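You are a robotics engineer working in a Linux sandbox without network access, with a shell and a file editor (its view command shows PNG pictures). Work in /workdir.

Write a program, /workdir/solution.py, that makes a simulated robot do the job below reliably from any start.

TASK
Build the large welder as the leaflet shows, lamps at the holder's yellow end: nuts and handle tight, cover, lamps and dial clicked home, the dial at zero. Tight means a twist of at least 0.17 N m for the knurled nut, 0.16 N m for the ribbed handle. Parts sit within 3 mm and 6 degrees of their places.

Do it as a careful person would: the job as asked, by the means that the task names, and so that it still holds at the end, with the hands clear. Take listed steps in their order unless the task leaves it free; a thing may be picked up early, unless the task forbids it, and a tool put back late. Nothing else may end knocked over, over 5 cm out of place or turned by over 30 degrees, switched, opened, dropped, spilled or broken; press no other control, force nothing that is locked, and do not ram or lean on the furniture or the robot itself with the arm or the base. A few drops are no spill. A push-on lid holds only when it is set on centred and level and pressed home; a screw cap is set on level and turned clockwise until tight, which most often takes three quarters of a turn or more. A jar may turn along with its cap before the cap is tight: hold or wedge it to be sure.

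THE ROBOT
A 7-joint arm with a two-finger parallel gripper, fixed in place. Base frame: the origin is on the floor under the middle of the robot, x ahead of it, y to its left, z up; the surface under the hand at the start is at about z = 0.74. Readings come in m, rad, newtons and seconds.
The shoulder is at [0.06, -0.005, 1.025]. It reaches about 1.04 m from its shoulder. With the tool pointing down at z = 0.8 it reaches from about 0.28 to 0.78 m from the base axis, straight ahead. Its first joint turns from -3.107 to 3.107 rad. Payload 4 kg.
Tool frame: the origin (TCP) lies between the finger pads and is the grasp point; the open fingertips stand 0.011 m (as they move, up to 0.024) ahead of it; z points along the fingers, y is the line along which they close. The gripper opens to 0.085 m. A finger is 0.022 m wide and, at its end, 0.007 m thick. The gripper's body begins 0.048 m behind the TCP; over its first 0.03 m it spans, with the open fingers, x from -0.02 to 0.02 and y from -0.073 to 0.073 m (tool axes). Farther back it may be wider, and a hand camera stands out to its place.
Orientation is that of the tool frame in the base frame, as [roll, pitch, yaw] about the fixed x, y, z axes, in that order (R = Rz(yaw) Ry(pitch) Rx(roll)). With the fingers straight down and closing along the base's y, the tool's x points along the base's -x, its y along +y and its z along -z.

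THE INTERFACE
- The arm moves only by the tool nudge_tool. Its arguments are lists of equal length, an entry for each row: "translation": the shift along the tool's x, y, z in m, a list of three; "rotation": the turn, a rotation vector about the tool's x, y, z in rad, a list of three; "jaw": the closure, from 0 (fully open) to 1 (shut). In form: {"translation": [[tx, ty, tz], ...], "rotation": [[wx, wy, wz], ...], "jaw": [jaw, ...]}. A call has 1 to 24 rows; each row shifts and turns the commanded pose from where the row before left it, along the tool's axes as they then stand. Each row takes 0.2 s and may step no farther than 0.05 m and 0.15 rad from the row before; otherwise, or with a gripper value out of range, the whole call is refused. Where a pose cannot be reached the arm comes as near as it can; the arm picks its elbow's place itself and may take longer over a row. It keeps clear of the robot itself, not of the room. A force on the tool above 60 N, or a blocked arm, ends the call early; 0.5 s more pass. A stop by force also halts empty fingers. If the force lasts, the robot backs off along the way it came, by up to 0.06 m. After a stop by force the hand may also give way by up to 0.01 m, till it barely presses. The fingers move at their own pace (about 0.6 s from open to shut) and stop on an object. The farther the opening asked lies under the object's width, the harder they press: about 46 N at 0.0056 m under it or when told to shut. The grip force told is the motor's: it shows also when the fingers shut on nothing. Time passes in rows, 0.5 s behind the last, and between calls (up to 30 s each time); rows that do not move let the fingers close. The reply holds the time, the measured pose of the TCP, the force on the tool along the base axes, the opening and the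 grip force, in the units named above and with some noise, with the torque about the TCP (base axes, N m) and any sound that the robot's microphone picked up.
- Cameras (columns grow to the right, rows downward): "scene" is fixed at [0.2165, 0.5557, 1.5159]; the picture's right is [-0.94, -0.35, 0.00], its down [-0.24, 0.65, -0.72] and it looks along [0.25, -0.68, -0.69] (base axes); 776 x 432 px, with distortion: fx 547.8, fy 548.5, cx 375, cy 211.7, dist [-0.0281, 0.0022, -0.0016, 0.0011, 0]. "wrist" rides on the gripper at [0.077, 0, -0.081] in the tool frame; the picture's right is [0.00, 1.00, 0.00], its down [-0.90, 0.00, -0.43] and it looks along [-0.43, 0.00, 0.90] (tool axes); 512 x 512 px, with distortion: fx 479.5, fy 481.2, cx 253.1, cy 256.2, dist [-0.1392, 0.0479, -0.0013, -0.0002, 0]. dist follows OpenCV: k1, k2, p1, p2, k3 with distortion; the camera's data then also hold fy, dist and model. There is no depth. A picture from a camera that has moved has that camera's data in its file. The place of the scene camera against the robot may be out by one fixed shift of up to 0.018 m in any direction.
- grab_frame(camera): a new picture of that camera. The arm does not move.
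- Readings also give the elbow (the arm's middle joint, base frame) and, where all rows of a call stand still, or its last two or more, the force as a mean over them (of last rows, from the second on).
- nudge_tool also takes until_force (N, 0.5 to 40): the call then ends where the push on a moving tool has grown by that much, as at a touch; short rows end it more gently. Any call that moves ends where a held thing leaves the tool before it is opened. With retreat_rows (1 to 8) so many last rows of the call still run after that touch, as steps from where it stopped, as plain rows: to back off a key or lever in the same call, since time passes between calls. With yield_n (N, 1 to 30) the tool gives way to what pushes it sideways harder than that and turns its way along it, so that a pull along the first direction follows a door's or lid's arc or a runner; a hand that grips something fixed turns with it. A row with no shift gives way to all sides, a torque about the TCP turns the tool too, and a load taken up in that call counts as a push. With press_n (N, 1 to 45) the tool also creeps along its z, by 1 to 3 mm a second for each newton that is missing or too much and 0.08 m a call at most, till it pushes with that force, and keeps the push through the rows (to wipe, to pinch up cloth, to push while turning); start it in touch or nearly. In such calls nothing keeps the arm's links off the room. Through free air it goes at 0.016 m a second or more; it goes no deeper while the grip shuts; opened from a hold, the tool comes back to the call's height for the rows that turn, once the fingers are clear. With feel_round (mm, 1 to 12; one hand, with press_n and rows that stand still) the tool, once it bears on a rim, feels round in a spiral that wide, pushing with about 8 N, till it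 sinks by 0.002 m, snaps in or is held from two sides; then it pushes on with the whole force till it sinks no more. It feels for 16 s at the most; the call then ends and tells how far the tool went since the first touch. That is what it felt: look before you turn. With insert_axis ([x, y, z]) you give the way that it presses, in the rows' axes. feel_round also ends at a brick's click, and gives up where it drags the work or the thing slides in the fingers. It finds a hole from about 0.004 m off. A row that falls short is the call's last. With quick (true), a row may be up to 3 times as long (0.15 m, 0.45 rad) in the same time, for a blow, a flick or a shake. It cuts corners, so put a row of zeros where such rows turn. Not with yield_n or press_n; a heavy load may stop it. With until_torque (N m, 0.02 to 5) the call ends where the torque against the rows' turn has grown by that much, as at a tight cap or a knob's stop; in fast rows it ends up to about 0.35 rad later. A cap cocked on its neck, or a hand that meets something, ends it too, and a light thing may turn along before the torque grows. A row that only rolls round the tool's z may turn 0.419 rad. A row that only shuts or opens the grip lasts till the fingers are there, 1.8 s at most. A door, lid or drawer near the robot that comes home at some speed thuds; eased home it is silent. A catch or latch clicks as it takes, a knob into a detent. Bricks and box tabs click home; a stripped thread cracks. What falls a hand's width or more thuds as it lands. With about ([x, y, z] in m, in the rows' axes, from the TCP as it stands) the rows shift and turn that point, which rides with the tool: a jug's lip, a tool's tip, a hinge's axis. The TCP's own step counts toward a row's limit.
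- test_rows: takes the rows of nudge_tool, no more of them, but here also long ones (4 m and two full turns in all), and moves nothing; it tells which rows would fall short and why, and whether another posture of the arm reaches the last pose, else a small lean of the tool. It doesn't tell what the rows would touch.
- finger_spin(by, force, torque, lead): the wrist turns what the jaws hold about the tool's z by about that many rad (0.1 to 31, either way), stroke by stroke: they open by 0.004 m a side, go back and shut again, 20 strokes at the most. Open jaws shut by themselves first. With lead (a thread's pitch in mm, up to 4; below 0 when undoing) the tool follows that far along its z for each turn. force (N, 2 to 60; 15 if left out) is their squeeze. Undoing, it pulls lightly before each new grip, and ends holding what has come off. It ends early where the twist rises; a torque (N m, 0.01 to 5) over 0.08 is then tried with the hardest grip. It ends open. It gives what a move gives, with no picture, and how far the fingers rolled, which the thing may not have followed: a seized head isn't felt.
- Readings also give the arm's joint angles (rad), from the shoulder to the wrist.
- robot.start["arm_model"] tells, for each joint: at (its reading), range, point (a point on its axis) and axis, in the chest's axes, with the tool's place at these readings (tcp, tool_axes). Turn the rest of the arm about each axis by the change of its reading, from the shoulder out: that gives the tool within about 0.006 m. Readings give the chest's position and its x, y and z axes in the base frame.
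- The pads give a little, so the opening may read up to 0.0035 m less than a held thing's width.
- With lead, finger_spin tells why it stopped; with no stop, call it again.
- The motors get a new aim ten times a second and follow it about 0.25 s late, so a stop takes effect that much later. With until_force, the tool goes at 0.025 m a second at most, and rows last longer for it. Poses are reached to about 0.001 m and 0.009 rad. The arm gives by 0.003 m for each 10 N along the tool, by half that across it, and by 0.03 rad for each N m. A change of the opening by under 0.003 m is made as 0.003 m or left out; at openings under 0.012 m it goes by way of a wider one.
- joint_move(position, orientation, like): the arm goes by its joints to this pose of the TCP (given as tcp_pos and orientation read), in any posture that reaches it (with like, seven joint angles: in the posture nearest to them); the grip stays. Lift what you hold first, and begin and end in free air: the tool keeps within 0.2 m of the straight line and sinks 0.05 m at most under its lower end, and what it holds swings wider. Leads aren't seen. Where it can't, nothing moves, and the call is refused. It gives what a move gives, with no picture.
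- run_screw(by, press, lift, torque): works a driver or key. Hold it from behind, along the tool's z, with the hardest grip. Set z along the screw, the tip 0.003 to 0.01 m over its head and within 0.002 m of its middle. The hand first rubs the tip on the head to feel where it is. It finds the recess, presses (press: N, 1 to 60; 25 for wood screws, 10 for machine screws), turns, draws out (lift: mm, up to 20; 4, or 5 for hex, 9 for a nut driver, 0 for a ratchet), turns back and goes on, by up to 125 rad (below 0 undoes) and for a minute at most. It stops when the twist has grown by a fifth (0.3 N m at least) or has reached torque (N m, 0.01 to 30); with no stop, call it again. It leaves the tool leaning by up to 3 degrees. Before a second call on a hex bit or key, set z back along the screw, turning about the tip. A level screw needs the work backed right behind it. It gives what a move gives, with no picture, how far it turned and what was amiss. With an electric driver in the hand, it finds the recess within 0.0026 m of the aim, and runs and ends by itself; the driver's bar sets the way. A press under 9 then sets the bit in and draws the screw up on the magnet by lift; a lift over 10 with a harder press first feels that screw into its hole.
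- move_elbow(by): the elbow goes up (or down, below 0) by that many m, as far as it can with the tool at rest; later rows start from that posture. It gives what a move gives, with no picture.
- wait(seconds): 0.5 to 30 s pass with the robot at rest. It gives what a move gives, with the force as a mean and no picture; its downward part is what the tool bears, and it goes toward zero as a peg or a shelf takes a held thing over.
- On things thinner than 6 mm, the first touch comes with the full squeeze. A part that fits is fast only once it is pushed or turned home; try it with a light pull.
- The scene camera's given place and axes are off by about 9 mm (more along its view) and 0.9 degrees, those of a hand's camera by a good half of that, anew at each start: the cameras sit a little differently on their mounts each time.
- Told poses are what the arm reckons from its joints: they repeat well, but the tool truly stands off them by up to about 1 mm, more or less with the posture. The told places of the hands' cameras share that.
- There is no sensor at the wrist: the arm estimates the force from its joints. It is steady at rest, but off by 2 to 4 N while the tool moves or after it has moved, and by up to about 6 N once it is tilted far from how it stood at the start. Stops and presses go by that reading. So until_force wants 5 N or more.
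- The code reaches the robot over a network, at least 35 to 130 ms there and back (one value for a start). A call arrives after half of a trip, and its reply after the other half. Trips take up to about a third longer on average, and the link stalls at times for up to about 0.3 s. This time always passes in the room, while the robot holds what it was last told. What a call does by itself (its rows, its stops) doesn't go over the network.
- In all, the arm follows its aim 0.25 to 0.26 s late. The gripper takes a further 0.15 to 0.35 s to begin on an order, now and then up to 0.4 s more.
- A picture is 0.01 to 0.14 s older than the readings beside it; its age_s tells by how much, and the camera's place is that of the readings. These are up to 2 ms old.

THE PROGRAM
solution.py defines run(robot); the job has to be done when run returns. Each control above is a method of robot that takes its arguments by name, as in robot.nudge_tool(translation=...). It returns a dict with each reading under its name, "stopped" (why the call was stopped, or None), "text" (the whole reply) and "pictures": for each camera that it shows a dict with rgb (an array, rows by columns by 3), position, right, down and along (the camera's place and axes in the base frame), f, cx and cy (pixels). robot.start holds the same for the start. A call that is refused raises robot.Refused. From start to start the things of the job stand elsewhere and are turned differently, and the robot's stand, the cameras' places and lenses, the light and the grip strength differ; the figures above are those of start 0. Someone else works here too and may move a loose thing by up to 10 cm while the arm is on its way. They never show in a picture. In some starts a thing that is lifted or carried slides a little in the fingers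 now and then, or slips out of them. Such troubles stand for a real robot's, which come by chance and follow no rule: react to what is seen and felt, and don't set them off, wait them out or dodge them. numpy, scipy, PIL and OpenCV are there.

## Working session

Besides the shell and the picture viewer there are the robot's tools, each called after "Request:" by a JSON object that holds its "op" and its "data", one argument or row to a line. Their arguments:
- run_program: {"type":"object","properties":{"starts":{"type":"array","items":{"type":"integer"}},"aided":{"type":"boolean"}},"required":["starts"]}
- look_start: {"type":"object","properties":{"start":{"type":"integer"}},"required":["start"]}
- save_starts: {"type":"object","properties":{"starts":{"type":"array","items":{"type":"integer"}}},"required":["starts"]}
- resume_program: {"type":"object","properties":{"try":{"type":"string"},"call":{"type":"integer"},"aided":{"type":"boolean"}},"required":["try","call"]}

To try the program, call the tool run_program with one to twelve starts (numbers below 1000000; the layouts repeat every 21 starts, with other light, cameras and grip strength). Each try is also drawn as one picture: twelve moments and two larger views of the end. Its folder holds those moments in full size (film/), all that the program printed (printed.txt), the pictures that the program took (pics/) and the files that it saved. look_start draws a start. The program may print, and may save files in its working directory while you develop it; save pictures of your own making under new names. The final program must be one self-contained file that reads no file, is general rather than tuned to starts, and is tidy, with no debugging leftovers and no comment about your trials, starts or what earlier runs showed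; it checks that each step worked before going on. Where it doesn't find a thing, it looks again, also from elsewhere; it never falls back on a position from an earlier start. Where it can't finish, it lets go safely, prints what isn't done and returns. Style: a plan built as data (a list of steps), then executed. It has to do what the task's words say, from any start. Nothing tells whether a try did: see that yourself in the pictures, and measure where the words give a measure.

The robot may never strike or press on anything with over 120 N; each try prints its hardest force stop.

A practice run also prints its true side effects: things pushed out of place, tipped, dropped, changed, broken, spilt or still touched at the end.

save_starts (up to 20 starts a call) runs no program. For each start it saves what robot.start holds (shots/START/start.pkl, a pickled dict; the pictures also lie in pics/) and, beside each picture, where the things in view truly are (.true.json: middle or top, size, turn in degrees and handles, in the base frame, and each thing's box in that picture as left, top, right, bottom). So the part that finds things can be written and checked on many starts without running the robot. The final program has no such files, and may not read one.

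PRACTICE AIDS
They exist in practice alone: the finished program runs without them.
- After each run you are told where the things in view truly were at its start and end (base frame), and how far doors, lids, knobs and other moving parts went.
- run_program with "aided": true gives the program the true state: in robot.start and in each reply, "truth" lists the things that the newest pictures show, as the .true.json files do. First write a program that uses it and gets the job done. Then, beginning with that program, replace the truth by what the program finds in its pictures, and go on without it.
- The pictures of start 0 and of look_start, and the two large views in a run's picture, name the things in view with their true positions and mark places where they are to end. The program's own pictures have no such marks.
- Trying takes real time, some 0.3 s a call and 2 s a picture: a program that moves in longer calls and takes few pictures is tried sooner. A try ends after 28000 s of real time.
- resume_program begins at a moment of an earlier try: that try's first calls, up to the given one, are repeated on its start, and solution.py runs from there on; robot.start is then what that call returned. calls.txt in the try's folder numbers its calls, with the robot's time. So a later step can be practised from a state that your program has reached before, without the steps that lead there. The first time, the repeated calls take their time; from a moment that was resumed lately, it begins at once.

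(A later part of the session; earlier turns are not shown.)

```bash
cd /workdir && cat src/p1_geo.py
```

```text
"""Builds the large pipe welder as its leaflet shows.

Every part is a small model of boxes and rods. The hand camera is calibrated against the
holder and the fingers, the parts are found and measured by fitting their models to its
pictures, and PLAN is then carried out step by step, each step being checked.
"""
import itertools
from dataclasses import dataclass
from functools import cached_property, lru_cache, partial

import cv2
import numpy as np
from scipy.optimize import least_squares
from scipy.spatial.transform import Rotation

MM = 1e-3
PI = np.pi
TABLE = 0.74
X, Y, Z = np.eye(3)
inv = np.linalg.inv
norm = np.linalg.norm


# ---------------------------------------------------------------- poses

def pose(position=(0, 0, 0), rotation=np.eye(3)):
    T = np.eye(4)
    T[:3, :3], T[:3, 3] = rotation, position
    return T


def turn(vector):
    return pose(rotation=cv2.Rodrigues(np.array(vector, float))[0])


def rotvec(T):
    return Rotation.from_matrix(T[:3, :3]).as_rotvec()


def place(T, points):
    return np.asarray(points) @ T[:3, :3].T + T[:3, 3]


def twisted(T, twist, centre):
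    """T shifted by twist[:3] and turned about centre by twist[3:]."""
    return pose(centre + twist[:3]) @ turn(twist[3:]) @ pose(-centre) @ T


def apart(A, B):
    """Distance and angle between two poses."""
    return norm(A[:3, 3] - B[:3, 3]), norm(rotvec(inv(A) @ B))


def wrap(angle):
    return (angle + PI) % (2 * PI) - PI


def heading(vector):
    return np.arctan2(vector[1], vector[0])


def outward(angle):
    return np.array([np.cos(angle), np.sin(angle), 0.0])


def spread(low, high, step):
    """Middles of the equal pieces, none longer than step, that fill an interval."""
    count = max(1, int(np.ceil((high - low) / step)))
    return low + (np.arange(count) + 0.5) * (high - low) / count


def grid(*axes):
    return np.stack(np.meshgrid(*axes, indexing="ij"), -1).reshape(-1, len(axes))


# ---------------------------------------------------------------- shapes

(BENCH, BLUE, GOLD, GREEN, RED, BLACK, WHITE, GREY, WOOD, SHINY, HOLE, PAPER) = range(12)


def box(x0, x1, y0, y1, z0, z1, colour):
    return x0, x1, y0, y1, z0, z1, False, colour


def slab(x, y, z0, z1, colour):
    return box(-x, x, -y, y, z0, z1, colour)


def rod(radius, z0, z1, colour, x=0.0, y=0.0):
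    return x - radius, x + radius, y - radius, y + radius, z0, z1, True, colour


def spot(radius, z, colour=HOLE, x=0.0, y=0.0):
    """A hole or a round mark in a top face."""
    return rod(radius, z - 0.5, z, colour, x, y)


def patch(x0, x1, y0, y1, z, colour=HOLE):
    """A slot or a straight mark in a top face."""
    return box(x0, x1, y0, y1, z - 0.5, z, colour)


def pocket(x0, x1, y):
    """The walls round a pocket of the flange."""
    w, z = 1.5, (7.8, 11.5, BLACK)
    return (box(x0 - w, x0, -y - w, y + w, *z), box(x1, x1 + w, -y - w, y + w, *z),
            box(x0 - w, x1 + w, y, y + w, *z), box(x0 - w, x1 + w, -y - w, -y, *z))


class Shape:
    """Boxes and upright rods, given in mm. Where faces coincide, the later solid shows."""

    def __init__(self, *solids):
        table = np.array(solids, float)
        self.low, self.high = table[:, 0:6:2] * MM, table[:, 1:6:2] * MM
        self.middle, self.half = (self.high + self.low) / 2, (self.high - self.low) / 2
        self.round, self.colour = table[:, 6] > 0, table[:, 7].astype(int)
        self.corners = grid(*zip(self.low.min(0), self.high.max(0)))
        self.centre = self.corners.mean(0)
        self.radius = norm(self.corners[0] - self.centre)
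        self.spacing = np.clip(self.radius / 20, 1.0 * MM, 8 * MM)

    @cached_property
    def rims(self):
        """Points on the edges that don't depend on the point of view, with their tangents."""
        return [np.vstack(column) for column in zip(*self._rims())]

    def _rims(self):
        for middle, half, is_round in zip(self.middle, self.half, self.round):
            if is_round:
                angles = spread(0, 2 * PI, min(0.5, self.spacing / half[0]))
                ring = np.c_[np.cos(angles), np.sin(angles), 0 * angles]
                for side in (-1, 1):
                    yield middle + (ring + side * Z) * half, np.cross(Z, ring)
                continue
            for axis in np.flatnonzero(half > 1.2 * MM):
                steps = [[-h, h] for h in half]
                steps[axis] = spread(0.8 * MM - half[axis], half[axis] - 0.8 * MM, self.spacing)
                points = middle + grid(*steps)
                yield points, np.tile(np.eye(3)[axis], (len(points), 1))

    @cached_property
    def wires(self):
        """Points that cage the shape, close enough together for finding collisions."""
        points = [np.zeros((0, 3))]
        for middle, half, is_round in zip(self.middle, self.half, self.round):
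            lines = [np.linspace(-h, h, 2 + int(h / max(2 * MM, self.radius / 40))) for h in half]
            if is_round:
                ring = np.array([outward(a) for a in spread(0, 2 * PI, 0.53)]) * half
                points += [middle + ring + z * Z for z in lines[2]]
                continue
            for axis in range(3):
                points.append(middle + grid(*(lines[k] if k == axis else (-half[k], half[k]) for k in range(3))))
        return np.vstack(points)

    def edges(self, eye):
        """Points on the edges and outlines as seen from eye, with their tangents."""
        points, tangents = [self.rims[0]], [self.rims[1]]
        for index in np.flatnonzero(self.round & (self.half[:, 2] > 1.2 * MM)):
            middle, (radius, _, reach) = self.middle[index], self.half[index]
            sight = (eye - middle)[:2]
            if norm(sight) > 1.5 * radius:
                heights = spread(0.8 * MM - reach, reach - 0.8 * MM, self.spacing)
                for side in (-1, 1):
                    angle = heading(sight) + side * np.arccos(radius / norm(sight))
                    points.append(middle + radius * outward(angle) + np.outer(heights, Z))
                    tangents.append(np.tile(Z, (len(heights), 1)))
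        return np.vstack(points), np.vstack(tangents)

    def cast(self, origin, rays, shrink=0.0):
        """How far each ray goes to the first solid (inf where it misses), and which that is."""
        half = np.maximum(self.half - shrink, 1e-6)
        start = ((origin[..., None, :] - self.middle) / half).T.astype(np.float32)
        start = start.reshape(3, len(half), -1)
        way = (rays[:, None, :] / half).T.astype(np.float32) + np.float32(1e-9)
        centre, width = -start / way, abs(1 / way)
        if self.round.any():
            (sx, sy), (wx, wy) = start[:2, self.round], way[:2, self.round]
            square = wx * wx + wy * wy
            centre[:2, self.round] = -(sx * wx + sy * wy) / square
            width[:2, self.round] = np.sqrt(np.maximum(square - (sx * wy - sy * wx) ** 2, 0)) / square
        enter, leave = (centre - width).max(0), (centre + width).min(0)
        enter = np.where((enter < leave) & (leave > 0), enter, np.inf)
        enter *= 1 - 2e-5 * np.arange(len(half), dtype=np.float32)[:, None]
        return enter.min(0), enter.argmin(0)

    def distance(self, points):
        """Distance of points from the shape (below zero inside)."""
        offset = abs(points[:, None, :] - self.middle)
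        offset[:, self.round, 0] = norm(offset[:, self.round, :2], axis=2)
        offset[:, self.round, 1] = 0
        offset -= self.half
        return (norm(np.maximum(offset, 0), axis=2) + np.minimum(offset.max(2), 0)).min(1)


SIDES = (-1, 1)
STUD = 56.0


@dataclass(eq=False)
class Kind:
    """A kind of thing. Its frame has the origin under its middle, z up as it is fitted and
    x away from the holder's yellow end."""
    name: str
    shape: Shape
    count: int = 1
    same: int = 1       # turns about z in which it is the same; 0 for a round thing
    alike: int = 1      # turns about z in which it looks much the same
    rests: tuple = (0,)  # leans about y, in degrees, in which it can stand or lie
    hold: tuple = ()    # mm: height of the gripping point, how far the tips may pass it, widths across y and x


def lamp(name, colour):
    return Kind(name, Shape(rod(4.15, 0, 9.1, BLACK), rod(7.8, 9.1, 11.9, SHINY), rod(7.6, 11.9, 22.7, colour),
                            rod(5, 22.7, 24, colour)), same=0, rests=(90, 0, 180), hold=(18, 6, 15.6))


def tube(name, radius, height, bore, colour, hold):
    return Kind(name, Shape(rod(radius, 0, height, colour), spot(bore, height, SHINY)),
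                count=2, same=0, rests=(0, 90), hold=(*hold, 2 * radius))


HOLDER = Kind("holder", Shape(
    slab(97.9, 33.8, 0, 5.6, BLUE), box(-67.8, 78.1, -19.9, 19.9, 5.6, 35.9, BLUE),
    box(-78.1, -67.8, -19.9, 19.9, 5.6, 35.9, GOLD), patch(-67.3, 67.3, -10.8, 10.8, 35.9, BLUE),
    *[rod(5.4, 5.6, 8.8, SHINY, 88 * i, 21.9 * j) for i in SIDES for j in SIDES]), alike=2)
LEAFLET = Kind("leaflet", Shape(box(0, 3, -210, 210, 0, 297, PAPER)), rests=(30,))
STAND = Kind("leaflet's stand", Shape(box(3, 192, -213, 213, 0, 3, PAPER)))
RACK = Kind("rack", Shape(
    slab(114.8, 18, 0, 23.7, WOOD), *[spot(r, 23.7, HOLE, 48 * i - 96) for i, r in enumerate((6.7, 6.7, 4.7, 5.2, 5.2))]),
    alike=2)
PLATE = Kind("heating plate", Shape(
    slab(65.9, 10.05, 0, 69.9, GREY), spot(4.35, 69.9), *[spot(6.4, 69.9, HOLE, 27 * i) for i in SIDES],
    *[rod(r, low, high, SHINY, STUD * i) for r, low, high in ((2.9, 69.9, 109.8), (2.9, 109.8, 128.5), (2, 128.5, 129.6))
      for i in SIDES]), same=2, hold=(64, 16, 20))
PROBE = Kind("temperature probe", Shape(
    rod(3.7, 0, 31.8, GOLD), rod(6, 31.8, 47, RED), rod(1.8, 47, 50.2, GOLD)), same=0, rests=(0, 90), hold=(42, 8, 12.2))
HEATER = Kind("cartridge heater", Shape(
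    rod(5.8, 0, 47.8, SHINY), rod(8.2, 47.8, 63.1, WHITE), rod(1.75, 63.1, 66.3, GOLD)),
    count=2, same=0, rests=(0, 90), hold=(58, 8, 16.4))
CERAMIC = tube("ceramic spacer", 9, 23.4, 3.4, WHITE, hold=(18, 12))
SHIELD = Kind("heat shield", Shape(
    slab(69.9, 23.9, 13.6, 14.8, GREY), *[box(-69.9, 69.9, 23.3 * j - 0.6, 23.3 * j + 0.6, 0, 13.6, SHINY) for j in SIDES],
    patch(-35.8, 35.8, -4.8, 4.8, 14.8), *[spot(3.6, 14.8, HOLE, STUD * i) for i in SIDES]),
    same=2, hold=(11, 8, 48))
SPACER = tube("short spacer", 8.7, 13.8, 4.2, BLACK, hold=(10, 7))
FLANGE = Kind("mounting flange", Shape(
    slab(75, 28.85, 0, 7.8, BLACK), *[spot(3.85, 7.8, HOLE, STUD * i) for i in SIDES],
    *pocket(-40.9, -12.9, 12), *pocket(-8, 42, 16.55),
    *[box(67 * i - 2.8, 67 * i + 2.8, 21.9 * j - 2.8, 21.9 * j + 2.8, 7.8, 14.7, BLACK) for i in SIDES for j in SIDES]),
    alike=2, hold=(6, 5, 58))
NUT = tube("knurled nut", 10.9, 12, 3.4, GOLD, hold=(9, 5.5))
THERMOSTAT = Kind("thermostat", Shape(
    slab(12.8, 11, 0, 15.4, BLACK), slab(14.4, 11.4, 15.4, 16.2, GREY), rod(2.6, 16.2, 38, SHINY),
    rod(4.85, 16.2, 18.1, SHINY), patch(-11.5, 11.5, -9.7, -7.3, 16.2, GREY),
    *[box(12.8, 16.4, 6.1 * j - 2.4, 6.1 * j + 2.4, 5.6, 6.6, GOLD) for j in SIDES]),
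    alike=4, hold=(14, 8, 23, 29.5))
COOLER = Kind("cooler", Shape(
    slab(23.6, 15.5, 0, 13.9, SHINY), box(-23.6, 16.5, -15.5, 15.5, 13.9, 14.4, GREY),
    *[patch(x, x + 2, -15.5, 15.5, 13.9) for x in (16.5, 20)]), alike=2, hold=(11, 6, 31, 48))
COVER = Kind("cover", Shape(
    slab(74.8, 28.9, 0, 28, GREEN), spot(11, 28, WHITE, -59, -14), spot(11, 28, RED, -59, 14),
    *[spot(r, 28, colour, -59, 14 * j) for r, colour in ((6.75, GREEN), (4.5, HOLE)) for j in SIDES],
    spot(4.8, 28, HOLE, -26.9), rod(3.9, 28, 39.3, SHINY, 24)), alike=2, hold=(20, 13, 58))
DIAL = Kind("dial", Shape(rod(12.5, 0, 15.8, BLACK), patch(-1.5, 1.5, -12.4, -0.5, 15.8, WHITE)),
            alike=24, hold=(12, 9, 25))
WHITE_LAMP, RED_LAMP = lamp("white lamp", WHITE), lamp("red lamp", RED)
HANDLE = Kind("handle", Shape(
    rod(16.5, 0, 92.4, GREEN), rod(3.9, 0, 0.5, GREEN), *[spot(16.5, 14.2 + 12 * k, GREEN) for k in range(6)]),
    same=0, rests=(90, 0, 180), hold=(56, 16, 33))

KINDS = (HOLDER, LEAFLET, COVER, RACK, PLATE, FLANGE, SHIELD, HANDLE, COOLER, THERMOSTAT,
         DIAL, NUT, SPACER, HEATER, PROBE, CERAMIC, RED_LAMP, WHITE_LAMP)


@dataclass(eq=False)
class Thing:
    """One thing of a kind, where it is taken to be."""
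    kind: Kind
    pose: np.ndarray
    score: float = 0.0
    loose: bool = True

    @property
    def shape(self):
        return self.kind.shape

    @property
    def centre(self):
        return place(self.pose, self.shape.centre)

    def cast(self, origin, rays, shrink=0.0):
        return self.shape.cast(place(inv(self.pose), origin), rays @ self.pose[:3, :3], shrink)

    def distance(self, points):
        return self.shape.distance(place(inv(self.pose), points))


def resting(kind, lean, floor=TABLE):
    """Pose of a kind that rests with this lean (degrees), its centre over the origin."""
    shape, T = kind.shape, turn(np.radians(lean) * Y)
    lowest = place(T, shape.corners)[:, 2].min()
    return pose(place(T, shape.centre) * [-1, -1, 0] + (floor - lowest) * Z) @ T


def gap(one, other, enough):
    """The distance between two things, or enough where they are farther apart than that."""
    for a, b in ((one, other), (other, one)):
        if a.distance([b.centre])[0] > b.shape.radius + enough:
            return enough
    for a, b in ((one, other), (other, one)):
        points = place(inv(a.pose) @ b.pose, b.shape.wires)
        points = points[((points > a.shape.corners[0] - enough) & (points < a.shape.corners[-1] + enough)).all(1)]
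        if len(points):
            enough = min(enough, a.shape.distance(points).min())
    return enough


def tip_ahead(width):
    """How far the fingertips stand ahead of the TCP at this opening."""
    return np.sqrt(0.05685 ** 2 - (width / 2 - 0.0053) ** 2) - 0.0323


# Boxes of a finger: x, y outward from its gripping face, z from its tip.
PADS = (-10.4, 11, 1.7, 6.85, -37, -2.9), (-10.4, 0, 0, 1.7, -37, -4.5), (-6, 6, 0, 1.7, -12, 0)
SHADE = (-12, 12, -0.7, 8, -39, 0.7), (-9, 9, 7, 17, -40, -6), (-15, 15, 3, 60, -62, -36)
BULK = ((-11, 11, 0, 7, -38, -3), (-9.7, 9.7, 0, 7, -4, -1.2), (-7.5, 7.5, 0, 7, -2, 0),
        (-8, 8, 7, 15, -38, -6), (-14, 14, 3, 24, -50, -30), (-20, 20, 3, 38, -70, -44))
PALM = Kind("palm", Shape(slab(20, 73, -85, -48, BLACK), rod(46, -150, -78, BLACK),
                          box(35, 100, -47, 47, -140, -70, BLACK), box(-63, -40, -28, 28, -125, -88, BLACK)))
WRIST = Kind("wrist", Shape(rod(48, -350, -150, WHITE)))


@lru_cache(200)
def jaws(width, boxes):
    """Both fingers in the tool frame."""
    tip, inner = tip_ahead(width) / MM, width / 2 / MM
    return Kind("fingers", Shape(*[
        box(x0, x1, *sorted((side * (inner + y0), side * (inner + y1))), tip + z0, tip + z1, BLACK)
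        for x0, x1, y0, y1, z0, z1 in boxes for side in SIDES]))
```

```bash
cd /workdir && cat src/p2_see.py
```

```text
# ---------------------------------------------------------------- pictures

CAMERA = pose((0.0769, 0, -0.0813)) @ turn(-0.4446 * Y) @ turn(PI / 2 * Z)  # in the tool frame
SIZE, FOCAL = 544, 480.0
LENS = np.array([[FOCAL, 0, (SIZE - 1) / 2], [0, FOCAL, (SIZE - 1) / 2], [0, 0, 1]])

# Colours as (brightness, red less green, blue less green) in logarithms, relative to the
# bench top: label, mean, spread, weight.
PALETTE = (
    (BENCH, (-0.1, 0.0, 0.0), (0.2, 0.012, 0.02), 10),
    (BENCH, (-0.55, 0.005, -0.01), (0.2, 0.02, 0.035), 2),
    (BLUE, (-0.85, -0.5, 0.95), (0.35, 0.18, 0.2), 2),
    (GOLD, (-0.35, 0.14, -0.65), (0.35, 0.06, 0.25), 1),
    (GREEN, (-0.85, -1.7, -0.72), (0.35, 0.7, 0.18), 2),
    (RED, (-0.65, 1.15, 0.27), (0.3, 0.35, 0.1), 1),
    (BLACK, (-0.78, -0.1, 0.22), (0.22, 0.022, 0.04), 1),
    (BLACK, (-1.55, -0.02, 0.07), (0.35, 0.06, 0.09), 2),
    (WHITE, (0.4, -0.075, 0.135), (0.13, 0.016, 0.024), 0.5),
    (WHITE, (-0.08, -0.042, 0.088), (0.2, 0.018, 0.03), 0.5),
    (GREY, (0.2, -0.11, 0.21), (0.26, 0.02, 0.026), 1),
    (WOOD, (-0.27, 0.13, -0.11), (0.14, 0.025, 0.035), 0.5),
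    (WOOD, (-1.0, 0.16, -0.12), (0.25, 0.035, 0.045), 0.5),
)

# How well a pixel's label (column) suits a model's colour (row).
SUITS = np.eye(12, dtype=np.float32)
SUITS[WHITE, GREY] = 0.5
SUITS[GREY, WHITE] = 0.7
SUITS[SHINY, [GREY, WHITE, BLACK, BENCH, GOLD]] = 1, 1, 0.8, 0.7, 0.5
SUITS[HOLE, [BLACK, BENCH, WOOD]] = 1, 0.5, 0.5
SUITS[PAPER, [WHITE, GREY, BLACK, BLUE, GREEN, RED, GOLD]] = 1, 1, 0.6, 0.6, 0.6, 0.6, 0.6


def tones(rgb):
    light = np.log(cv2.GaussianBlur(rgb.astype(np.float32), (0, 0), 0.7) + 8)
    return cv2.transform(light, np.array([[1 / 3, 1 / 3, 1 / 3], [1, -1, 0], [0, -1, 1]]))


def bench_tone(rgb):
    """The colour of the bench top, which fills most of a picture of the work."""
    tone = tones(rgb)[::4, ::4].reshape(-1, 3)
    tan = (tone[:, 0] > 4) & (abs(tone[:, 1] - 0.14) < 0.16) & (abs(tone[:, 2] + 0.25) < 0.18)
    return np.median(tone[tan] if tan.any() else tone, axis=0)


def classify(rgb, bench):
    tone = cv2.split(tones(rgb) - bench)
    best = np.full(rgb.shape[:2], np.inf, np.float32)
    labels = np.zeros(rgb.shape[:2], np.uint8)
    for label, mean, width, weight in PALETTE:
        misfit = sum(np.square((t - m) / w) for t, m, w in zip(tone, mean, width))
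        cost = (misfit + 6) * float(np.prod(width) / weight) ** 0.22
        labels[cost < best] = label
        best = np.minimum(best, cost)
    return labels


def camera_pose(picture):
    axes = np.c_[picture["right"], picture["down"], picture["along"]]
    return pose(picture["position"], Rotation.from_matrix(axes).as_matrix())


def lens_of(picture):
    matrix = [[picture["f"], 0, picture["cx"]], [0, picture.get("fy", picture["f"]), picture["cy"]], [0, 0, 1]]
    return np.array(matrix, float), np.array(picture.get("dist", [0] * 5), float)


class View:
    """A picture of the hand camera with its distortion taken out."""

    def __init__(self, picture, tool, width, bench, mount):
        maps = cv2.initUndistortRectifyMap(*lens_of(picture), None, LENS, (SIZE, SIZE), cv2.CV_32FC1)
        rows, columns = picture["rgb"].shape[:2]
        self.rgb = cv2.remap(picture["rgb"], *maps, cv2.INTER_CUBIC, borderMode=cv2.BORDER_REPLICATE)
        self.inside = (maps[0] > 2) & (maps[0] < columns - 3) & (maps[1] > 2) & (maps[1] < rows - 3)
        self.labels = classify(self.rgb, bench)
        self.tool, self.width, self.told = tool, width, tool @ CAMERA
        self.fingers = Thing(jaws(width, PADS), tool)
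        self.remount(mount)

    def remount(self, mount):
        self.pose = self.told @ mount
        self.eye = self.pose[:3, 3]
        self.open = self.inside.copy()
        hand = Thing(jaws(self.width, SHADE), self.tool)
        for low, high in zip(hand.shape.low, hand.shape.high):
            outline = cv2.convexHull(np.rint(self.project(place(hand.pose, grid(*zip(low, high))))).astype(np.int32))
            cv2.fillConvexPoly(self.open.view(np.uint8), outline, 0)
        self.free = self.open.copy()

    def project(self, points):
        local = (points - self.eye) @ self.pose[:3, :3]
        return FOCAL * local[..., :2] / np.maximum(local[..., 2:], 0.01) + LENS[:2, 2]

    def rays(self, pixels):
        return np.c_[(pixels - LENS[:2, 2]) / FOCAL, np.ones(len(pixels))] @ self.pose[:3, :3].T

    def shows(self, points, mask=None):
        pixels = np.rint(self.project(points)).astype(int)
        u, v = np.clip(pixels, 0, SIZE - 1).T
        return (self.open if mask is None else mask)[v, u] & (pixels[:, 0] == u) & (pixels[:, 1] == v)

    def draw(self, thing, others=(), cells=48):
        """The thing's colours on a window of the picture (-1 beside it, -2 where others show),
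        and that window."""
        outline = self.project(place(thing.pose, thing.shape.corners))
        low, high = np.clip(outline.min(0), 0, SIZE), np.clip(outline.max(0), 0, SIZE)
        step = max(1, round(np.sqrt(np.prod(high - low)) / cells))
        low, high = np.clip([low - 3 * step - 3, high + 3 * step + 3], 0, SIZE).astype(int)
        columns, rows = (np.arange(a, b, step) for a, b in zip(low, high))
        rays = self.rays(grid(rows, columns)[:, ::-1])
        depth, solid = thing.cast(self.eye, rays)
        colours = np.where(depth < np.inf, thing.shape.colour[solid], -1)
        for other in others:
            colours[other.cast(self.eye, rays)[0] < depth] = -2
        return colours.reshape(len(rows), len(columns)), np.s_[low[1]:high[1]:step, low[0]:high[0]:step]

    def explain(self, thing):
        """Takes the pixels that a known thing accounts for out of further searches."""
        colours, (rows, columns) = self.draw(thing, cells=110)
        window = np.s_[rows.start:rows.stop, columns.start:columns.stop]
        labels = self.labels[window]
        for colour in np.unique(colours[colours >= 0]):
            area = cv2.resize(np.uint8(colours == colour), None, fx=rows.step, fy=rows.step,
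                              interpolation=cv2.INTER_NEAREST)
            area = cv2.dilate(area, np.ones((rows.step + 4,) * 2, np.uint8))[:labels.shape[0], :labels.shape[1]]
            self.free[window] &= ~((area > 0) & (SUITS[colour, labels] > 0) & (labels != BENCH))


# ---------------------------------------------------------------- fitting models to pictures

LEAST_SCORE = 0.3


def edge_terms(thing, view, blur, others=()):
    """Matches the thing's visible edges with the picture's, within about blur pixels. Gives
    the edge points, pixels moved per metre moved, offsets in pixels and weights."""
    eye = place(inv(thing.pose), view.eye)
    points, tangents = thing.shape.edges(eye)
    world = place(thing.pose, points)
    keep = np.flatnonzero(view.shows(world, view.inside if thing is view.fingers else None))
    for cover in (thing, *others):
        if len(keep):
            keep = keep[cover.cast(view.eye, world[keep] - view.eye, 0.15 * MM)[0] > 0.999]
    if not len(keep):
        return np.zeros((0, 3)), np.zeros((0, 3)), np.zeros(0), np.zeros(0)
    world, sight = world[keep], world[keep] - view.eye
    across = np.cross(sight, tangents[keep] @ thing.pose[:3, :3].T)
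    normal = across @ view.pose[:3, :2]
    length = norm(normal, axis=1, keepdims=True) + 1e-9
    slopes = FOCAL * across / length / (sight @ view.pose[:3, 2:3])
    steps = np.arange(-2.5 * blur - 1.5, 2.5 * blur + 1.6, 0.5)
    probes = np.float32(view.project(world)[:, None] + (normal / length)[:, None] * steps[:, None])
    profile = np.float32(cv2.remap(view.rgb, probes[..., 0], probes[..., 1], cv2.INTER_CUBIC))
    contrast = norm(profile[:, 3:] - profile[:, :-3], axis=2) / ((profile[:, 3:] + profile[:, :-3]).mean(2) + 60)
    before, here, after = contrast[:, :-2], contrast[:, 1:-1], contrast[:, 2:]
    peak = (here > before) & (here >= after)
    offsets = steps[1:-4] + 0.75 + 0.25 * (after - before) / np.where(peak, 2 * here - before - after, 1)
    votes = peak * here ** 2 / (here ** 2 + 0.07 ** 2) * np.exp(-0.5 * (offsets / blur) ** 2)
    total = votes.sum(1)
    weights = total / (total + 0.15) * np.minimum(1, 3 * length[:, 0] / norm(sight, axis=1))
    return world, slopes, (votes * offsets).sum(1) / (total + 1e-9), weights


def jacobian(points, slopes, centre):
    return np.c_[slopes, np.cross(points - centre, slopes)]


def slide(thing, rise=0.0):
    """Freedom of a thing at rest: likely twists (rows), in the base frame."""
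    spins = thing.kind.same != 0 or abs(thing.pose[2, 2]) < 0.9
    return np.diag([0.01, 0.01, rise, 0, 0, 0.2 * spins])


def fit(thing, views, freedom=None, others=(), blurs=(4, 3, 2, 1.5, 1, 0.8, 0.8)):
    """A copy of the thing, moved within its freedom till its edges lie on those seen."""
    freedom = slide(thing) if freedom is None else freedom
    moved, amounts = Thing(thing.kind, thing.pose), np.zeros(len(freedom))
    for blur in blurs:
        stiffness, pull = np.eye(len(freedom)), -amounts
        for view in views:
            points, slopes, offsets, weights = edge_terms(moved, view, blur, others)
            J = jacobian(points, slopes, moved.centre) @ freedom.T
            stiffness = stiffness + (J.T * weights) @ J / blur ** 2
            pull = pull + J.T @ (weights * offsets) / blur ** 2
        amounts = amounts + np.linalg.solve(stiffness, pull) * (1.4 if blur > 1 else 1)
        moved.pose = twisted(thing.pose, amounts @ freedom, thing.centre)
    return moved


def edge_score(thing, views, others=()):
    """The share of the thing's visible edges that the pictures bear out."""
    weights = np.concatenate([edge_terms(thing, view, 0.8, others)[3] for view in views])
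    return weights.sum() / (len(weights) + 5)


def colour_score(thing, views, others=()):
    """How well the thing's colours fill its outline, and how far they end there."""
    counts, hits, margin, spill, total = np.zeros(12), np.zeros(12), 1.0, 0.0, 1.0
    for view in views:
        colours, window = view.draw(thing, others)
        labels, free, within = view.labels[window], view.free[window], colours >= 0
        if not within.any():
            continue
        total += (within & view.open[window]).sum()
        counts += np.bincount(colours[within & free], minlength=12)
        hits += np.bincount(colours[within & free], SUITS[colours, labels][within & free], 12)
        near, far = (cv2.dilate(np.uint8(within), np.ones((k, k), np.uint8)) > 0 for k in (3, 7))
        margin += (far & ~near & view.open[window]).sum()
        spill += (far & ~near & free & (colours == -1) & (labels != BENCH)).sum()
    weights = np.sqrt(counts) * np.where(np.isin(np.arange(12), (SHINY, HOLE)), 0.4, 1)
    filled = (weights * hits / (counts + 1e-9)).sum() / (weights.sum() + 1e-9)
    return filled * (1 - 0.8 * spill / margin) * min(1, 2.5 * counts.sum() / total)


def rate(thing, views, others=()):
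    thing.score = colour_score(thing, views, others) * np.sqrt(edge_score(thing, views, others)) if views else 0.0
    return thing


def best_views(thing, views, most=4):
    """The views that show most of the thing, and largest."""
    probes = place(thing.pose, (thing.shape.corners + 2 * thing.shape.centre) / 3)
    worth = [view.shows(probes).mean() ** 2 / norm(view.eye - thing.centre) for view in views]
    return [views[i] for i in np.argsort(worth)[::-1][:most] if worth[i] > 0.3 * max(worth)]


def plan_view(kind, lean, floor):
    """Sample points of a resting kind as seen from above, with colours and weights; those
    just outside it expect bare bench."""
    thing = Thing(kind, resting(kind, lean, floor))
    reach = place(thing.pose, kind.shape.corners)[:, :2].max(0)
    step = np.clip(np.sqrt(np.prod(reach)) / 4, 2 * MM, 10 * MM)
    inner = grid(*(spread(-r, r, step) for r in reach))
    outer = grid(*(spread(-r - 1.2 * step, r + 1.2 * step, step) for r in reach))
    flat = np.vstack([inner, outer])
    depth, solid = thing.cast(np.c_[flat, np.full(len(flat), 2.0)], np.tile(-Z, (len(flat), 1)))
    hit = depth < np.inf
    top = np.flatnonzero(hit[:len(inner)])
    gaps = norm(flat[:, None] - flat[top], axis=2)
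    rim = np.flatnonzero(~hit & (gaps.min(1) > 0.9 * step) & (gaps.min(1) < 1.9 * step))[::2]
    heights = 2.0 - depth[np.r_[top, top[gaps[rim].argmin(1)]]]
    colours = np.r_[kind.shape.colour[solid[top]], np.full(len(rim), BENCH)]
    weights = np.r_[np.full(len(top), 0.7 / len(top)), np.full(len(rim), 0.3 / len(rim))]
    return thing.pose, np.c_[flat[np.r_[top, rim]], heights], colours, weights


def scan(kind, lean, views, low, high, most, floor=TABLE):
    """The likeliest poses of a resting kind with its centre between two corners."""
    rest, points, colours, weights = plan_view(kind, lean, floor)
    cell = max(2 * MM, kind.shape.radius / 40)
    rim = int(kind.shape.radius * 1.5 / cell) + 4
    columns, rows = np.ceil((high - low)[:2] / cell).astype(int)
    size = (columns + 2 * rim, rows + 2 * rim)
    layers = {}

    def layer(colour, level):
        if (colour, level) not in layers:
            plane = np.array([[cell, 0, low[0] - rim * cell], [0, cell, low[1] - rim * cell], [0, 0, level * 2 * cell], [0, 0, 1]])
            suits = np.resize(np.uint8(SUITS[colour] * 100), 256)
            sums = np.zeros((size[1], size[0], 2), np.float32)
            for view in views:
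                pair = cv2.merge([cv2.LUT(view.labels, suits) * view.free, view.free.view(np.uint8)])
                sums += cv2.warpPerspective(pair, LENS @ (inv(view.pose) @ plane)[:3], size,
                                            flags=cv2.INTER_NEAREST | cv2.WARP_INVERSE_MAP)
            layers[colour, level] = (sums[..., 0] / 100 + (0.3 if colour == BENCH else 0.1)) / (sums[..., 1] + 0.3)
        return layers[colour, level]

    period = 2 * PI / kind.same if kind.same else 2 * PI * (lean % 180 != 0)
    best, best_yaw = np.zeros((2, rows, columns), np.float32)
    for yaw in spread(0, period, np.clip(2.2 * cell / kind.shape.radius, 0.05, 0.4)):
        total = np.zeros_like(best)
        shifts = np.rint(place(turn(yaw * Z), points)[:, :2] / cell).astype(int) + rim
        for (i, j), height, colour, weight in zip(shifts, points[:, 2], colours, weights):
            cv2.scaleAdd(layer(colour, round(height / 2 / cell))[j:j + rows, i:i + columns], weight, total, total)
        best_yaw[total > best] = yaw
        best = np.maximum(best, total)
    found = []
    while len(found) < most and best.max() > 0.5:
        j, i = np.unravel_index(best.argmax(), best.shape)
        found.append(Thing(kind, pose((low[0] + i * cell, low[1] + j * cell, 0)) @ turn(best_yaw[j, i] * Z) @ rest, best[j, i]))
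        cv2.circle(best, (int(i), int(j)), int(0.5 * kind.shape.radius / cell), 0, -1)
    return found


def search(kinds, views, low, high, known):
    """Finds one thing for each entry of kinds, with its centre between two corners. The best
    match is taken first and its pixels are then no longer free for the others."""
    options = []
    for kind in dict.fromkeys(kinds):
        floors = (TABLE, TABLE + 0.01) if kind.shape.radius < 0.035 else (TABLE,)
        for lean, floor in itertools.product(kind.rests, floors):
            for guess in scan(kind, lean, views, low, high, kinds.count(kind) + 1 + (floor == TABLE), floor):
                if colour_score(guess, best_views(guess, views, 2)) > 0.15:
                    options.append(settle(guess, views, beside(guess, known)))
    wanted, found = list(kinds), []
    while options:
        best = max(options, key=lambda option: option.score)
        if best.score < LEAST_SCORE:
            break
        found.append(best)
        wanted.remove(best.kind)
        for view in views:
            view.explain(best)
        options = [option for option in options if option.kind in wanted and not overlap(option, best)]
        for option in beside(best, options, 0.04):
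            rate(option, best_views(option, views), beside(option, known + found))
    return found


def beside(thing, things, gap=0.08):
    return [other for other in things if other is not thing and other.distance([thing.centre])[0] < thing.shape.radius + gap]


def overlap(one, other):
    return min(one.distance([other.centre])[0], other.distance([one.centre])[0]) < 0


def variants(thing):
    """The poses that could be taken for this one: turned about z, or end for end."""
    kind, lying = thing.kind, abs(thing.pose[2, 2]) < 0.5
    axis, turns = (Z, 2) if lying else (Y, 2) if 180 in kind.rests else (Z, kind.alike)
    return [Thing(kind, twisted(thing.pose, np.r_[0, 0, 0, axis * 2 * PI * k / turns], thing.centre)) for k in range(turns)]


def settle(thing, views, others=()):
    """The best fit among a rough pose and its variants."""
    views = best_views(thing, views)
    freedom = slide(thing, rise=0.004 if len(views) > 1 and thing.shape.radius < 0.035 else 0.0005)
    options = variants(thing)
    if len(options) > 2:
        options = variants(fit(thing, views, freedom, others))
        options = sorted(options, key=lambda option: -colour_score(option, views))[:2]
    return max((rate(fit(option, views, freedom, others), views, others) for option in options),
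               key=lambda option: option.score)


LOOSE = np.diag([0.02] * 3 + [0.05] * 3)
LEEWAY = np.r_[0.006, 0.006, 0.01, [0.012] * 3, 0.02, 0.02, 0.001, 1e-4, 1e-4, 0.1]


def rough_mount(holder, views):
    """A first guess of the camera's place on the hand, from the holder as each view has it."""
    seen = []
    for view in views:
        for guess in scan(HOLDER, 0, [view], holder.centre - 0.05, holder.centre + 0.05, 1):
            own = rate(fit(settle(guess, [view]), [view], LOOSE, blurs=(4, 4, 3, 3, 2, 2, 1, 1)), [view])
            if own.score > 0.5:
                seen.append((view, view.project(place(own.pose, own.shape.corners))))

    def misfit(amounts):
        corners = place(twisted(holder.pose, amounts[6:], holder.centre), holder.shape.corners)
        mount = twisted(np.eye(4), amounts[:6], np.zeros(3))
        local = [place(inv(view.told @ mount), corners) for view, _ in seen]
        errors = [FOCAL * p[:, :2] / p[:, 2:] + LENS[:2, 2] - pixels for p, (_, pixels) in zip(local, seen)]
        return np.r_[np.ravel(errors), amounts / LEEWAY]

    amounts = least_squares(misfit, np.zeros(12), x_scale=LEEWAY, loss="soft_l1").x
    holder.pose = twisted(holder.pose, amounts[6:], holder.centre)
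    return twisted(np.eye(4), amounts[:6], np.zeros(3))


def calibrate(holder, views):
    """Fits the camera's place on the hand and the holder's on the bench together."""
    mount, amounts = rough_mount(holder, views), np.zeros(12)
    start, better = holder.pose, mount
    for blur in (4, 4, 3, 3, 2, 2, 1.5, 1.5, 1, 1, 0.8, 0.8, 0.8):
        stiffness, pull = np.diag(LEEWAY ** -2.0), -amounts / LEEWAY ** 2
        for view in views:
            view.remount(better)
            for thing in (holder, view.fingers):
                points, slopes, offsets, weights = edge_terms(thing, view, blur)
                camera = -jacobian(place(inv(view.pose), points), slopes @ view.pose[:3, :3], 0)
                J = np.c_[camera, (thing is holder) * jacobian(points, slopes, start[:3, 3])]
                stiffness = stiffness + (J.T * weights) @ J / blur ** 2
                pull = pull + J.T @ (weights * offsets) / blur ** 2
        amounts = amounts + np.linalg.solve(stiffness, pull) * (1.4 if blur > 1 else 1)
        holder.pose = twisted(start, amounts[6:], start[:3, 3])
        better = mount @ twisted(np.eye(4), amounts[:6], np.zeros(3))
    for view in views:
        view.remount(better)
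    return better
```

```bash
cd /workdir && cat src/p3_arm.py
```

```text
# ---------------------------------------------------------------- the arm

SHOULDER = np.array([0.06, 0.0, 1.025])
UPPER, FORE, HAND = 0.4208, 0.3143, 0.3095
OPEN = 0.085
FLIP = turn(PI * X)
JOINT_LOW, JOINT_HIGH = np.array([[-2.6, -0.6, -1, 0.12, -2.6, -1.4, -2.9], [2.6, 2.1, 1, 2.5, 2.6, 2.04, 2.9]])
RESERVE = np.array([0.1, 0.1, 0, 0.14, 0.1, 0.08, 0.17])


class Trouble(Exception):
    """Something that the present attempt can't get past."""


def joints_for(tool, reserve=RESERVE, like=np.zeros(7)):
    """Joint angles with the elbow straight up, or None where they come too near their limits.
    The wrist may bend either way; the one nearer to like is taken."""
    wrist = tool[:3, 3] - HAND * tool[:3, 2] - SHOULDER
    bend = (wrist @ wrist - UPPER ** 2 - FORE ** 2) / (2 * UPPER * FORE)
    if abs(bend) >= 1:
        return None
    base, elbow = heading(wrist), np.arccos(bend)
    lift = np.arctan2(norm(wrist[:2]), wrist[2]) - np.arctan2(FORE * np.sin(elbow), UPPER + FORE * bend)
    M = turn(-(lift + elbow) * Y) @ turn(-base * Z) @ tool
    roll, pitch, spin = -heading(M[:, 2]), np.arccos(np.clip(M[2, 2], -1, 1)), np.arctan2(M[2, 1], M[2, 0])
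    ways = np.array([[base, lift, 0, elbow, roll, pitch, spin],
                     [base, lift, 0, elbow, wrap(roll + PI), -pitch, wrap(spin + PI)]])
    ways = ways[((ways >= JOINT_LOW + reserve) & (ways <= JOINT_HIGH - reserve)).all(1) & (True, abs(roll) > 2.1)]
    return min(ways, key=lambda joints: abs(joints - like)[4:].sum(), default=None)


def tool_for(q):
    return (pose(SHOULDER) @ turn(q[0] * Z) @ turn(q[1] * Y) @ pose(UPPER * Z) @ turn(q[3] * Y) @ pose(FORE * Z)
            @ turn(-q[4] * Z) @ turn(q[5] * Y) @ pose(HAND * Z) @ turn((PI - q[6]) * Z))


def between(A, B, share):
    return pose(A[:3, 3] + share * (B - A)[:3, 3], (A @ turn(share * rotvec(inv(A) @ B)))[:3, :3])


def straight(A, B, step):
    distance, angle = apart(A, B)
    count = max(1, int(np.ceil(max(distance / step, angle / min(0.14, 8 * step)))))
    return [between(A, B, (k + 1) / count) for k in range(count)]


def raised(T, height):
    return pose(height * Z) @ T


def backed(tool, distance):
    return tool @ pose(-distance * Z)


def gazing(target, yaw, tilt, distance):
    """The tool pose that centres target in the picture, the camera leaning out on the side yaw."""
    return pose(target) @ turn(yaw * Z) @ turn(tilt * Y) @ FLIP @ turn(PI / 2 * Z) @ pose(-distance * Z) @ inv(CAMERA)


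def within_reach(tool):
    """The pose, or one shifted as little as needed toward the middle of the arm's range."""
    way = outward(heading(tool[:3, 3] - SHOULDER))
    for shift in sorted(0.015 * np.arange(-20, 10), key=abs):
        if joints_for(pose(shift * way) @ tool, RESERVE * (shift != 0)) is not None:
            return pose(shift * way) @ tool
    return None


class Arm:
    """The robot's controls, in terms of poses in the base frame. Rows are relative to the pose
    last commanded, so that is kept track of as aim."""

    def __init__(self, robot):
        self.robot, self.reading = robot, robot.start
        self.aim, self.aim_known = self.tool, False
        self.opening, self.clicked = min(OPEN, self.width), False

    @property
    def tool(self):
        return pose(self.reading["tcp_pos"], Rotation.from_euler("xyz", self.reading["orientation"]).as_matrix())

    @property
    def width(self):
        return self.reading["gripper_width"]

    @property
    def joints(self):
        return np.array(self.reading["joint angles"])

    @property
    def force(self):
        return np.array(self.reading["wrist_force"])

    @property
    def stopped(self):
        return self.reading["stopped"] or ""

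    def read(self, reply):
        self.reading = reply
        self.clicked |= any(sound in str(reply.get("heard")) for sound in ("snap", "click"))

    def call(self, control, **arguments):
        """Runs a control that moves the tool in its own way."""
        self.read(getattr(self.robot, control)(**arguments))
        self.aim, self.aim_known = self.tool, False

    def follow(self, poses, **options):
        """Moves through the poses, a row for each; False if it was stopped on the way."""
        for first in range(0, len(poses), 24):
            chain = [self.aim] + poses[first:first + 24]
            steps = [inv(a) @ b for a, b in itertools.pairwise(chain)]
            self.read(self.robot.nudge_tool(
                translation=[step[:3, 3].tolist() for step in steps],
                rotation=[rotvec(step).tolist() for step in steps],
                jaw=[float(1 - self.opening / OPEN)] * len(steps), **options))
            self.aim = chain[-1]
            if self.stopped:
                "as was asked" in self.reading["stopped"] or log("  STOP", self.reading["stopped"][:70], off(self.tool, self.aim), self.force)  #DEV
                passed = [T for a, b in itertools.pairwise(chain) for T in straight(a, b, 0.0005)]
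                self.aim = min(passed, key=lambda T: apart(T, self.tool) @ np.array([1, 0.1]))
                self.aim_known = False
                return False
        return True

    def move(self, goal, step=0.01, rest=0, **options):
        return self.follow(straight(self.aim, goal, step) + [goal] * rest, **options)

    def push(self, force, rows=2, **options):
        """Presses straight down, where the tool stands."""
        attitude = self.aim[:3, :3]
        self.follow([self.aim] * rows, press_n=force, insert_axis=(-attitude[2]).tolist(), **options)
        self.aim, self.aim_known = pose(self.tool[:3, 3], attitude), False

    def come_to_rest(self):
        """In free air: waits till the tool stands, and draws aim toward where it does."""
        before = self.aim
        for _ in range(4):
            if apart(self.tool, before) @ np.array([1, 0.1]) < 0.002:
                break
            before = self.tool
            self.follow([self.aim] * 2)
        self.aim, self.aim_known = between(self.aim, self.tool, 0.4 if self.aim_known else 0.9), True

    def set_jaws(self, opening):
        self.opening = float(np.clip(opening, 0, OPEN))
        self.follow([self.aim] * 2)

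    def swing(self, goal):
        """Goes to a pose by the joints, into the posture with the elbow up; False if refused."""
        try:
            self.call("joint_move", position=goal[:3, 3].tolist(), like=joints_for(goal, 0).tolist(),
                      orientation=Rotation.from_matrix(goal[:3, :3]).as_euler("xyz").tolist())
        except self.robot.Refused as refusal:
            log("refused", refusal)  #DEV
            return False
        if apart(self.tool, goal)[0] < 0.003:
            self.aim, self.aim_known = goal, True
        return True

    def unwind(self):
        """From any posture to the one with the elbow up and the camera facing outward."""
        side = heading(self.tool[:3, 3] - SHOULDER)
        home = tool_for([side, 0.1, 0, 1.6, 0, PI - 1.7, 0])
        for _ in range(4):
            if self.swing(home) and abs(self.joints[2]) < 0.4:
                return
            self.move(pose(tool_for([side, 0, 0, 1.65, 0, PI - 1.65, 0])[:3, 3], self.aim[:3, :3]), 0.04)
            self.call("move_elbow", by=0.2)
        raise Trouble("the arm can't get into its working posture")


# ---------------------------------------------------------------- keeping clear

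@dataclass
class Grip:
    """The tool's pose in a part's frame, the part's width, and the opening that passes it."""
    tool: np.ndarray
    width: float
    opening: float


def hand_at(tool, width):
    return [Thing(kind, tool) for kind in (jaws(round(width, 3), BULK), PALM, WRIST)]


def headroom(movers):
    """Height of the lowest point of these things above the bench."""
    return min((mover.shape.wires @ mover.pose[2, :3]).min() + mover.pose[2, 3] for mover in movers) - TABLE


def clearance(movers, things, enough):
    for mover, thing in itertools.product(movers, things):
        if enough > 0 and norm(mover.centre - thing.centre) < mover.shape.radius + thing.shape.radius + enough:
            enough = gap(mover, thing, enough)
    return enough


def route(start, posture, goal, width, things, load=None):
    """Rows from start (joints at posture) to goal that keep clear, as low as may be and slower near things.
    load is a thing in the hand, its pose given in the tool frame."""
    def room(tool):
        movers = hand_at(tool, width) + ([Thing(load.kind, tool @ load.pose)] if load else [])
        return clearance(movers, things, min(0.05, headroom(movers)))

    ends = [(end, min(room(end), 0.02)) for end in (start, goal)]

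    def leg(A, qa, B, qb, widening):
        by_joints = qa is not None and qb is not None and max(abs(qb - qa)) > 0.45
        rows, share = [A], 0.0

        def at(t):
            return tool_for(qa + t * (qb - qa)) if by_joints else between(A, B, t)

        while share < 1:
            free = room(rows[-1])
            if free < min(0.02, *(0.6 * own + widening * apart(rows[-1], end)[0] - 0.002 for end, own in ends)):
                return None
            distance, angle = apart(at(share), at(share + 0.01))
            pace = np.clip(0.008 + 0.8 * free, 0.008, 0.046)
            share = min(1, share + 0.01 / max(distance / pace, angle / min(0.135, 5 * pace), 1e-6))
            rows += straight(rows[-1], at(share), 0.049)
        return rows[1:]

    top, final = max(start[2, 3], goal[2, 3]), joints_for(goal, like=posture / 2)
    final = posture if final is None else final
    for widening, rise in itertools.product((0.15, 0.02), (None, 0, 0.03, 0.06, 0.1, 0.15, 0.2, 0.26)):
        stops = [] if rise is None else [within_reach(raised(T, top + rise - T[2, 3])) for T in (start, goal)]
        if any(stop is None for stop in stops):
            continue
        rows, chain = [], [start, *stops, goal]
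        joints = [joints_for(T, 0, posture if 2 * k < len(chain) else final) for k, T in enumerate(chain)]
        for (A, qa), (B, qb) in itertools.pairwise(zip(chain, joints)):
            piece = leg(A, qa, B, qb, widening) if max(apart(A, B)) > 1e-5 else []
            if piece is None:
                break
            rows += piece
        else:
            return rows
    return None


def spun(T, count):
    return [T @ turn(2 * PI * k / count * Z) for k in range(count)]


def lean_of(tool):
    return np.degrees(np.arccos(np.clip(-tool[2, 2], -1, 1)))


def closings(part):
    """Lines along which the pads can close on a part: frame (y along the line), width, cost."""
    kind = part.kind
    height, _, *widths = np.array(kind.hold) * MM
    if kind.same == 0:
        length = kind.shape.corners[-1, 2]
        lines = [(pose(height * Z), widths[0], 0)]
        if length < 0.03 and abs(part.pose[2, 2]) < 0.5:
            lines.append((pose(length / 2 * Z) @ turn(PI / 2 * X), length, 1.5))
        return lines
    frames = spun(pose(height * Z), 24 if kind.alike > 4 else 2 * len(widths))
    return [(frame, widths[k % len(widths)], 0.5 * (k % len(widths))) for k, frame in enumerate(frames)]


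def stances(part):
    """Poses that the part may be taken in, with their costs: a round one is the same all
    round, and a flat-sided one rocks into line with slightly slanting pads."""
    if part.kind.same == 0:
        return [(T, 0) for T in spun(part.pose, 24)]
    up = part.kind.hold[0] * MM * Z
    return [(part.pose @ pose(up) @ turn(rock * X) @ pose(-up), 30 * abs(rock)) for rock in (0, 0.1, -0.1, 0.2, -0.2)]


def plan_carry(part, goals, things, start, stroke=0.03, most_lean=60):
    """The best way to take the part and bring it to one of the goal poses, which it enters from
    stroke above. Gives the tool's pose for taking it, the grip and the goal; or None."""
    deepest, here, rooms = part.kind.hold[1] * MM, joints_for(start), {}

    def reachable(poses, base, limit, slant=0.28):
        for T, cost in poses:
            tool = T @ base
            lean = lean_of(tool)
            joints = joints_for(tool) if lean < limit + 3 and abs(tool[2, 1]) < slant else None
            if joints is not None:
                strain = 0.2 * abs(joints[6]) + max(0, abs(joints[6]) - 1.5) + 3 * max(0, 0.6 - joints[3]) + 3 * abs(tool[2, 1])
                yield T, joints, cost + strain + lean / 25 + (lean / 45) ** 2

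    def room(tool, grip, lift):
        key = (tool.tobytes(), grip.opening)
        if key not in rooms:
            free = 0.006 if headroom(hand_at(tool, grip.width)[:2]) > 0.001 else -1
            for stance, width in [(tool, grip.opening), (tool, grip.width),
                                  *[(backed(tool, d), grip.opening) for d in (0.015, 0.03, 0.045)],
                                  *[(raised(tool, d), grip.width) for d in (lift / 2, lift)]]:
                if free > 0.0008:
                    free = clearance(hand_at(stance, width), things, free) if joints_for(stance) is not None else -1
            for height, start in itertools.product((0.06, 0.1, 0.14), (tool, backed(tool, 0.045))):
                if free > 0.0008:
                    free = clearance(hand_at(raised(start, height), grip.opening), things, free + height / 30) - height / 30
            rooms[key] = free
        return rooms[key]

    options = []
    for (frame, width, extra), tilt in itertools.product(closings(part), np.radians(np.arange(-180, 180, 15))):
        base = frame @ turn(tilt * Y) @ FLIP @ pose(-tip_ahead(width) * Z)
        takes = list(reachable(stances(part), base, 62, 0.55))
        gives = list(reachable([(goal, 0) for goal in goals], base, most_lean)) if takes else []
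        for (T, qt, taking), (goal, qg, giving) in itertools.product(takes, gives):
            travel = 0.25 * norm(qg - qt) + (0 if here is None else 0.1 * norm(qt - here))
            options.append((extra + taking + giving + travel, base, width, T, goal))
    pads = sorted((2 * (1 - depth / deepest) + 120 * abs(aside) + 1.0 * (play < 0.01), depth, aside, play)
                  for depth in np.linspace(deepest, 2.5 * MM, 5) for aside in (0, 0.004, -0.004, 0.007, -0.007)
                  for play in (0.012, 0.006) if depth > 0.5 * abs(aside))
    best, lowest = None, np.inf
    for cost, base, width, T, goal in sorted(options, key=lambda option: option[0]):
        for extra, depth, aside, play in pads:
            if cost + extra >= lowest or len(rooms) > 6000:
                break
            grip = Grip(base @ pose((aside, 0, depth)), width, min(OPEN, width + play))
            taking = room(T @ grip.tool, grip, 0.03)
            giving = room(goal @ grip.tool, grip, stroke) if taking > 0.0008 else -1
            total = cost + extra + 500 * (0.006 - taking) + 300 * max(0, 0.003 - giving)
            if giving > 0.0008 and total < lowest:
                best, lowest = (T @ grip.tool, grip, goal), total
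    return best
```

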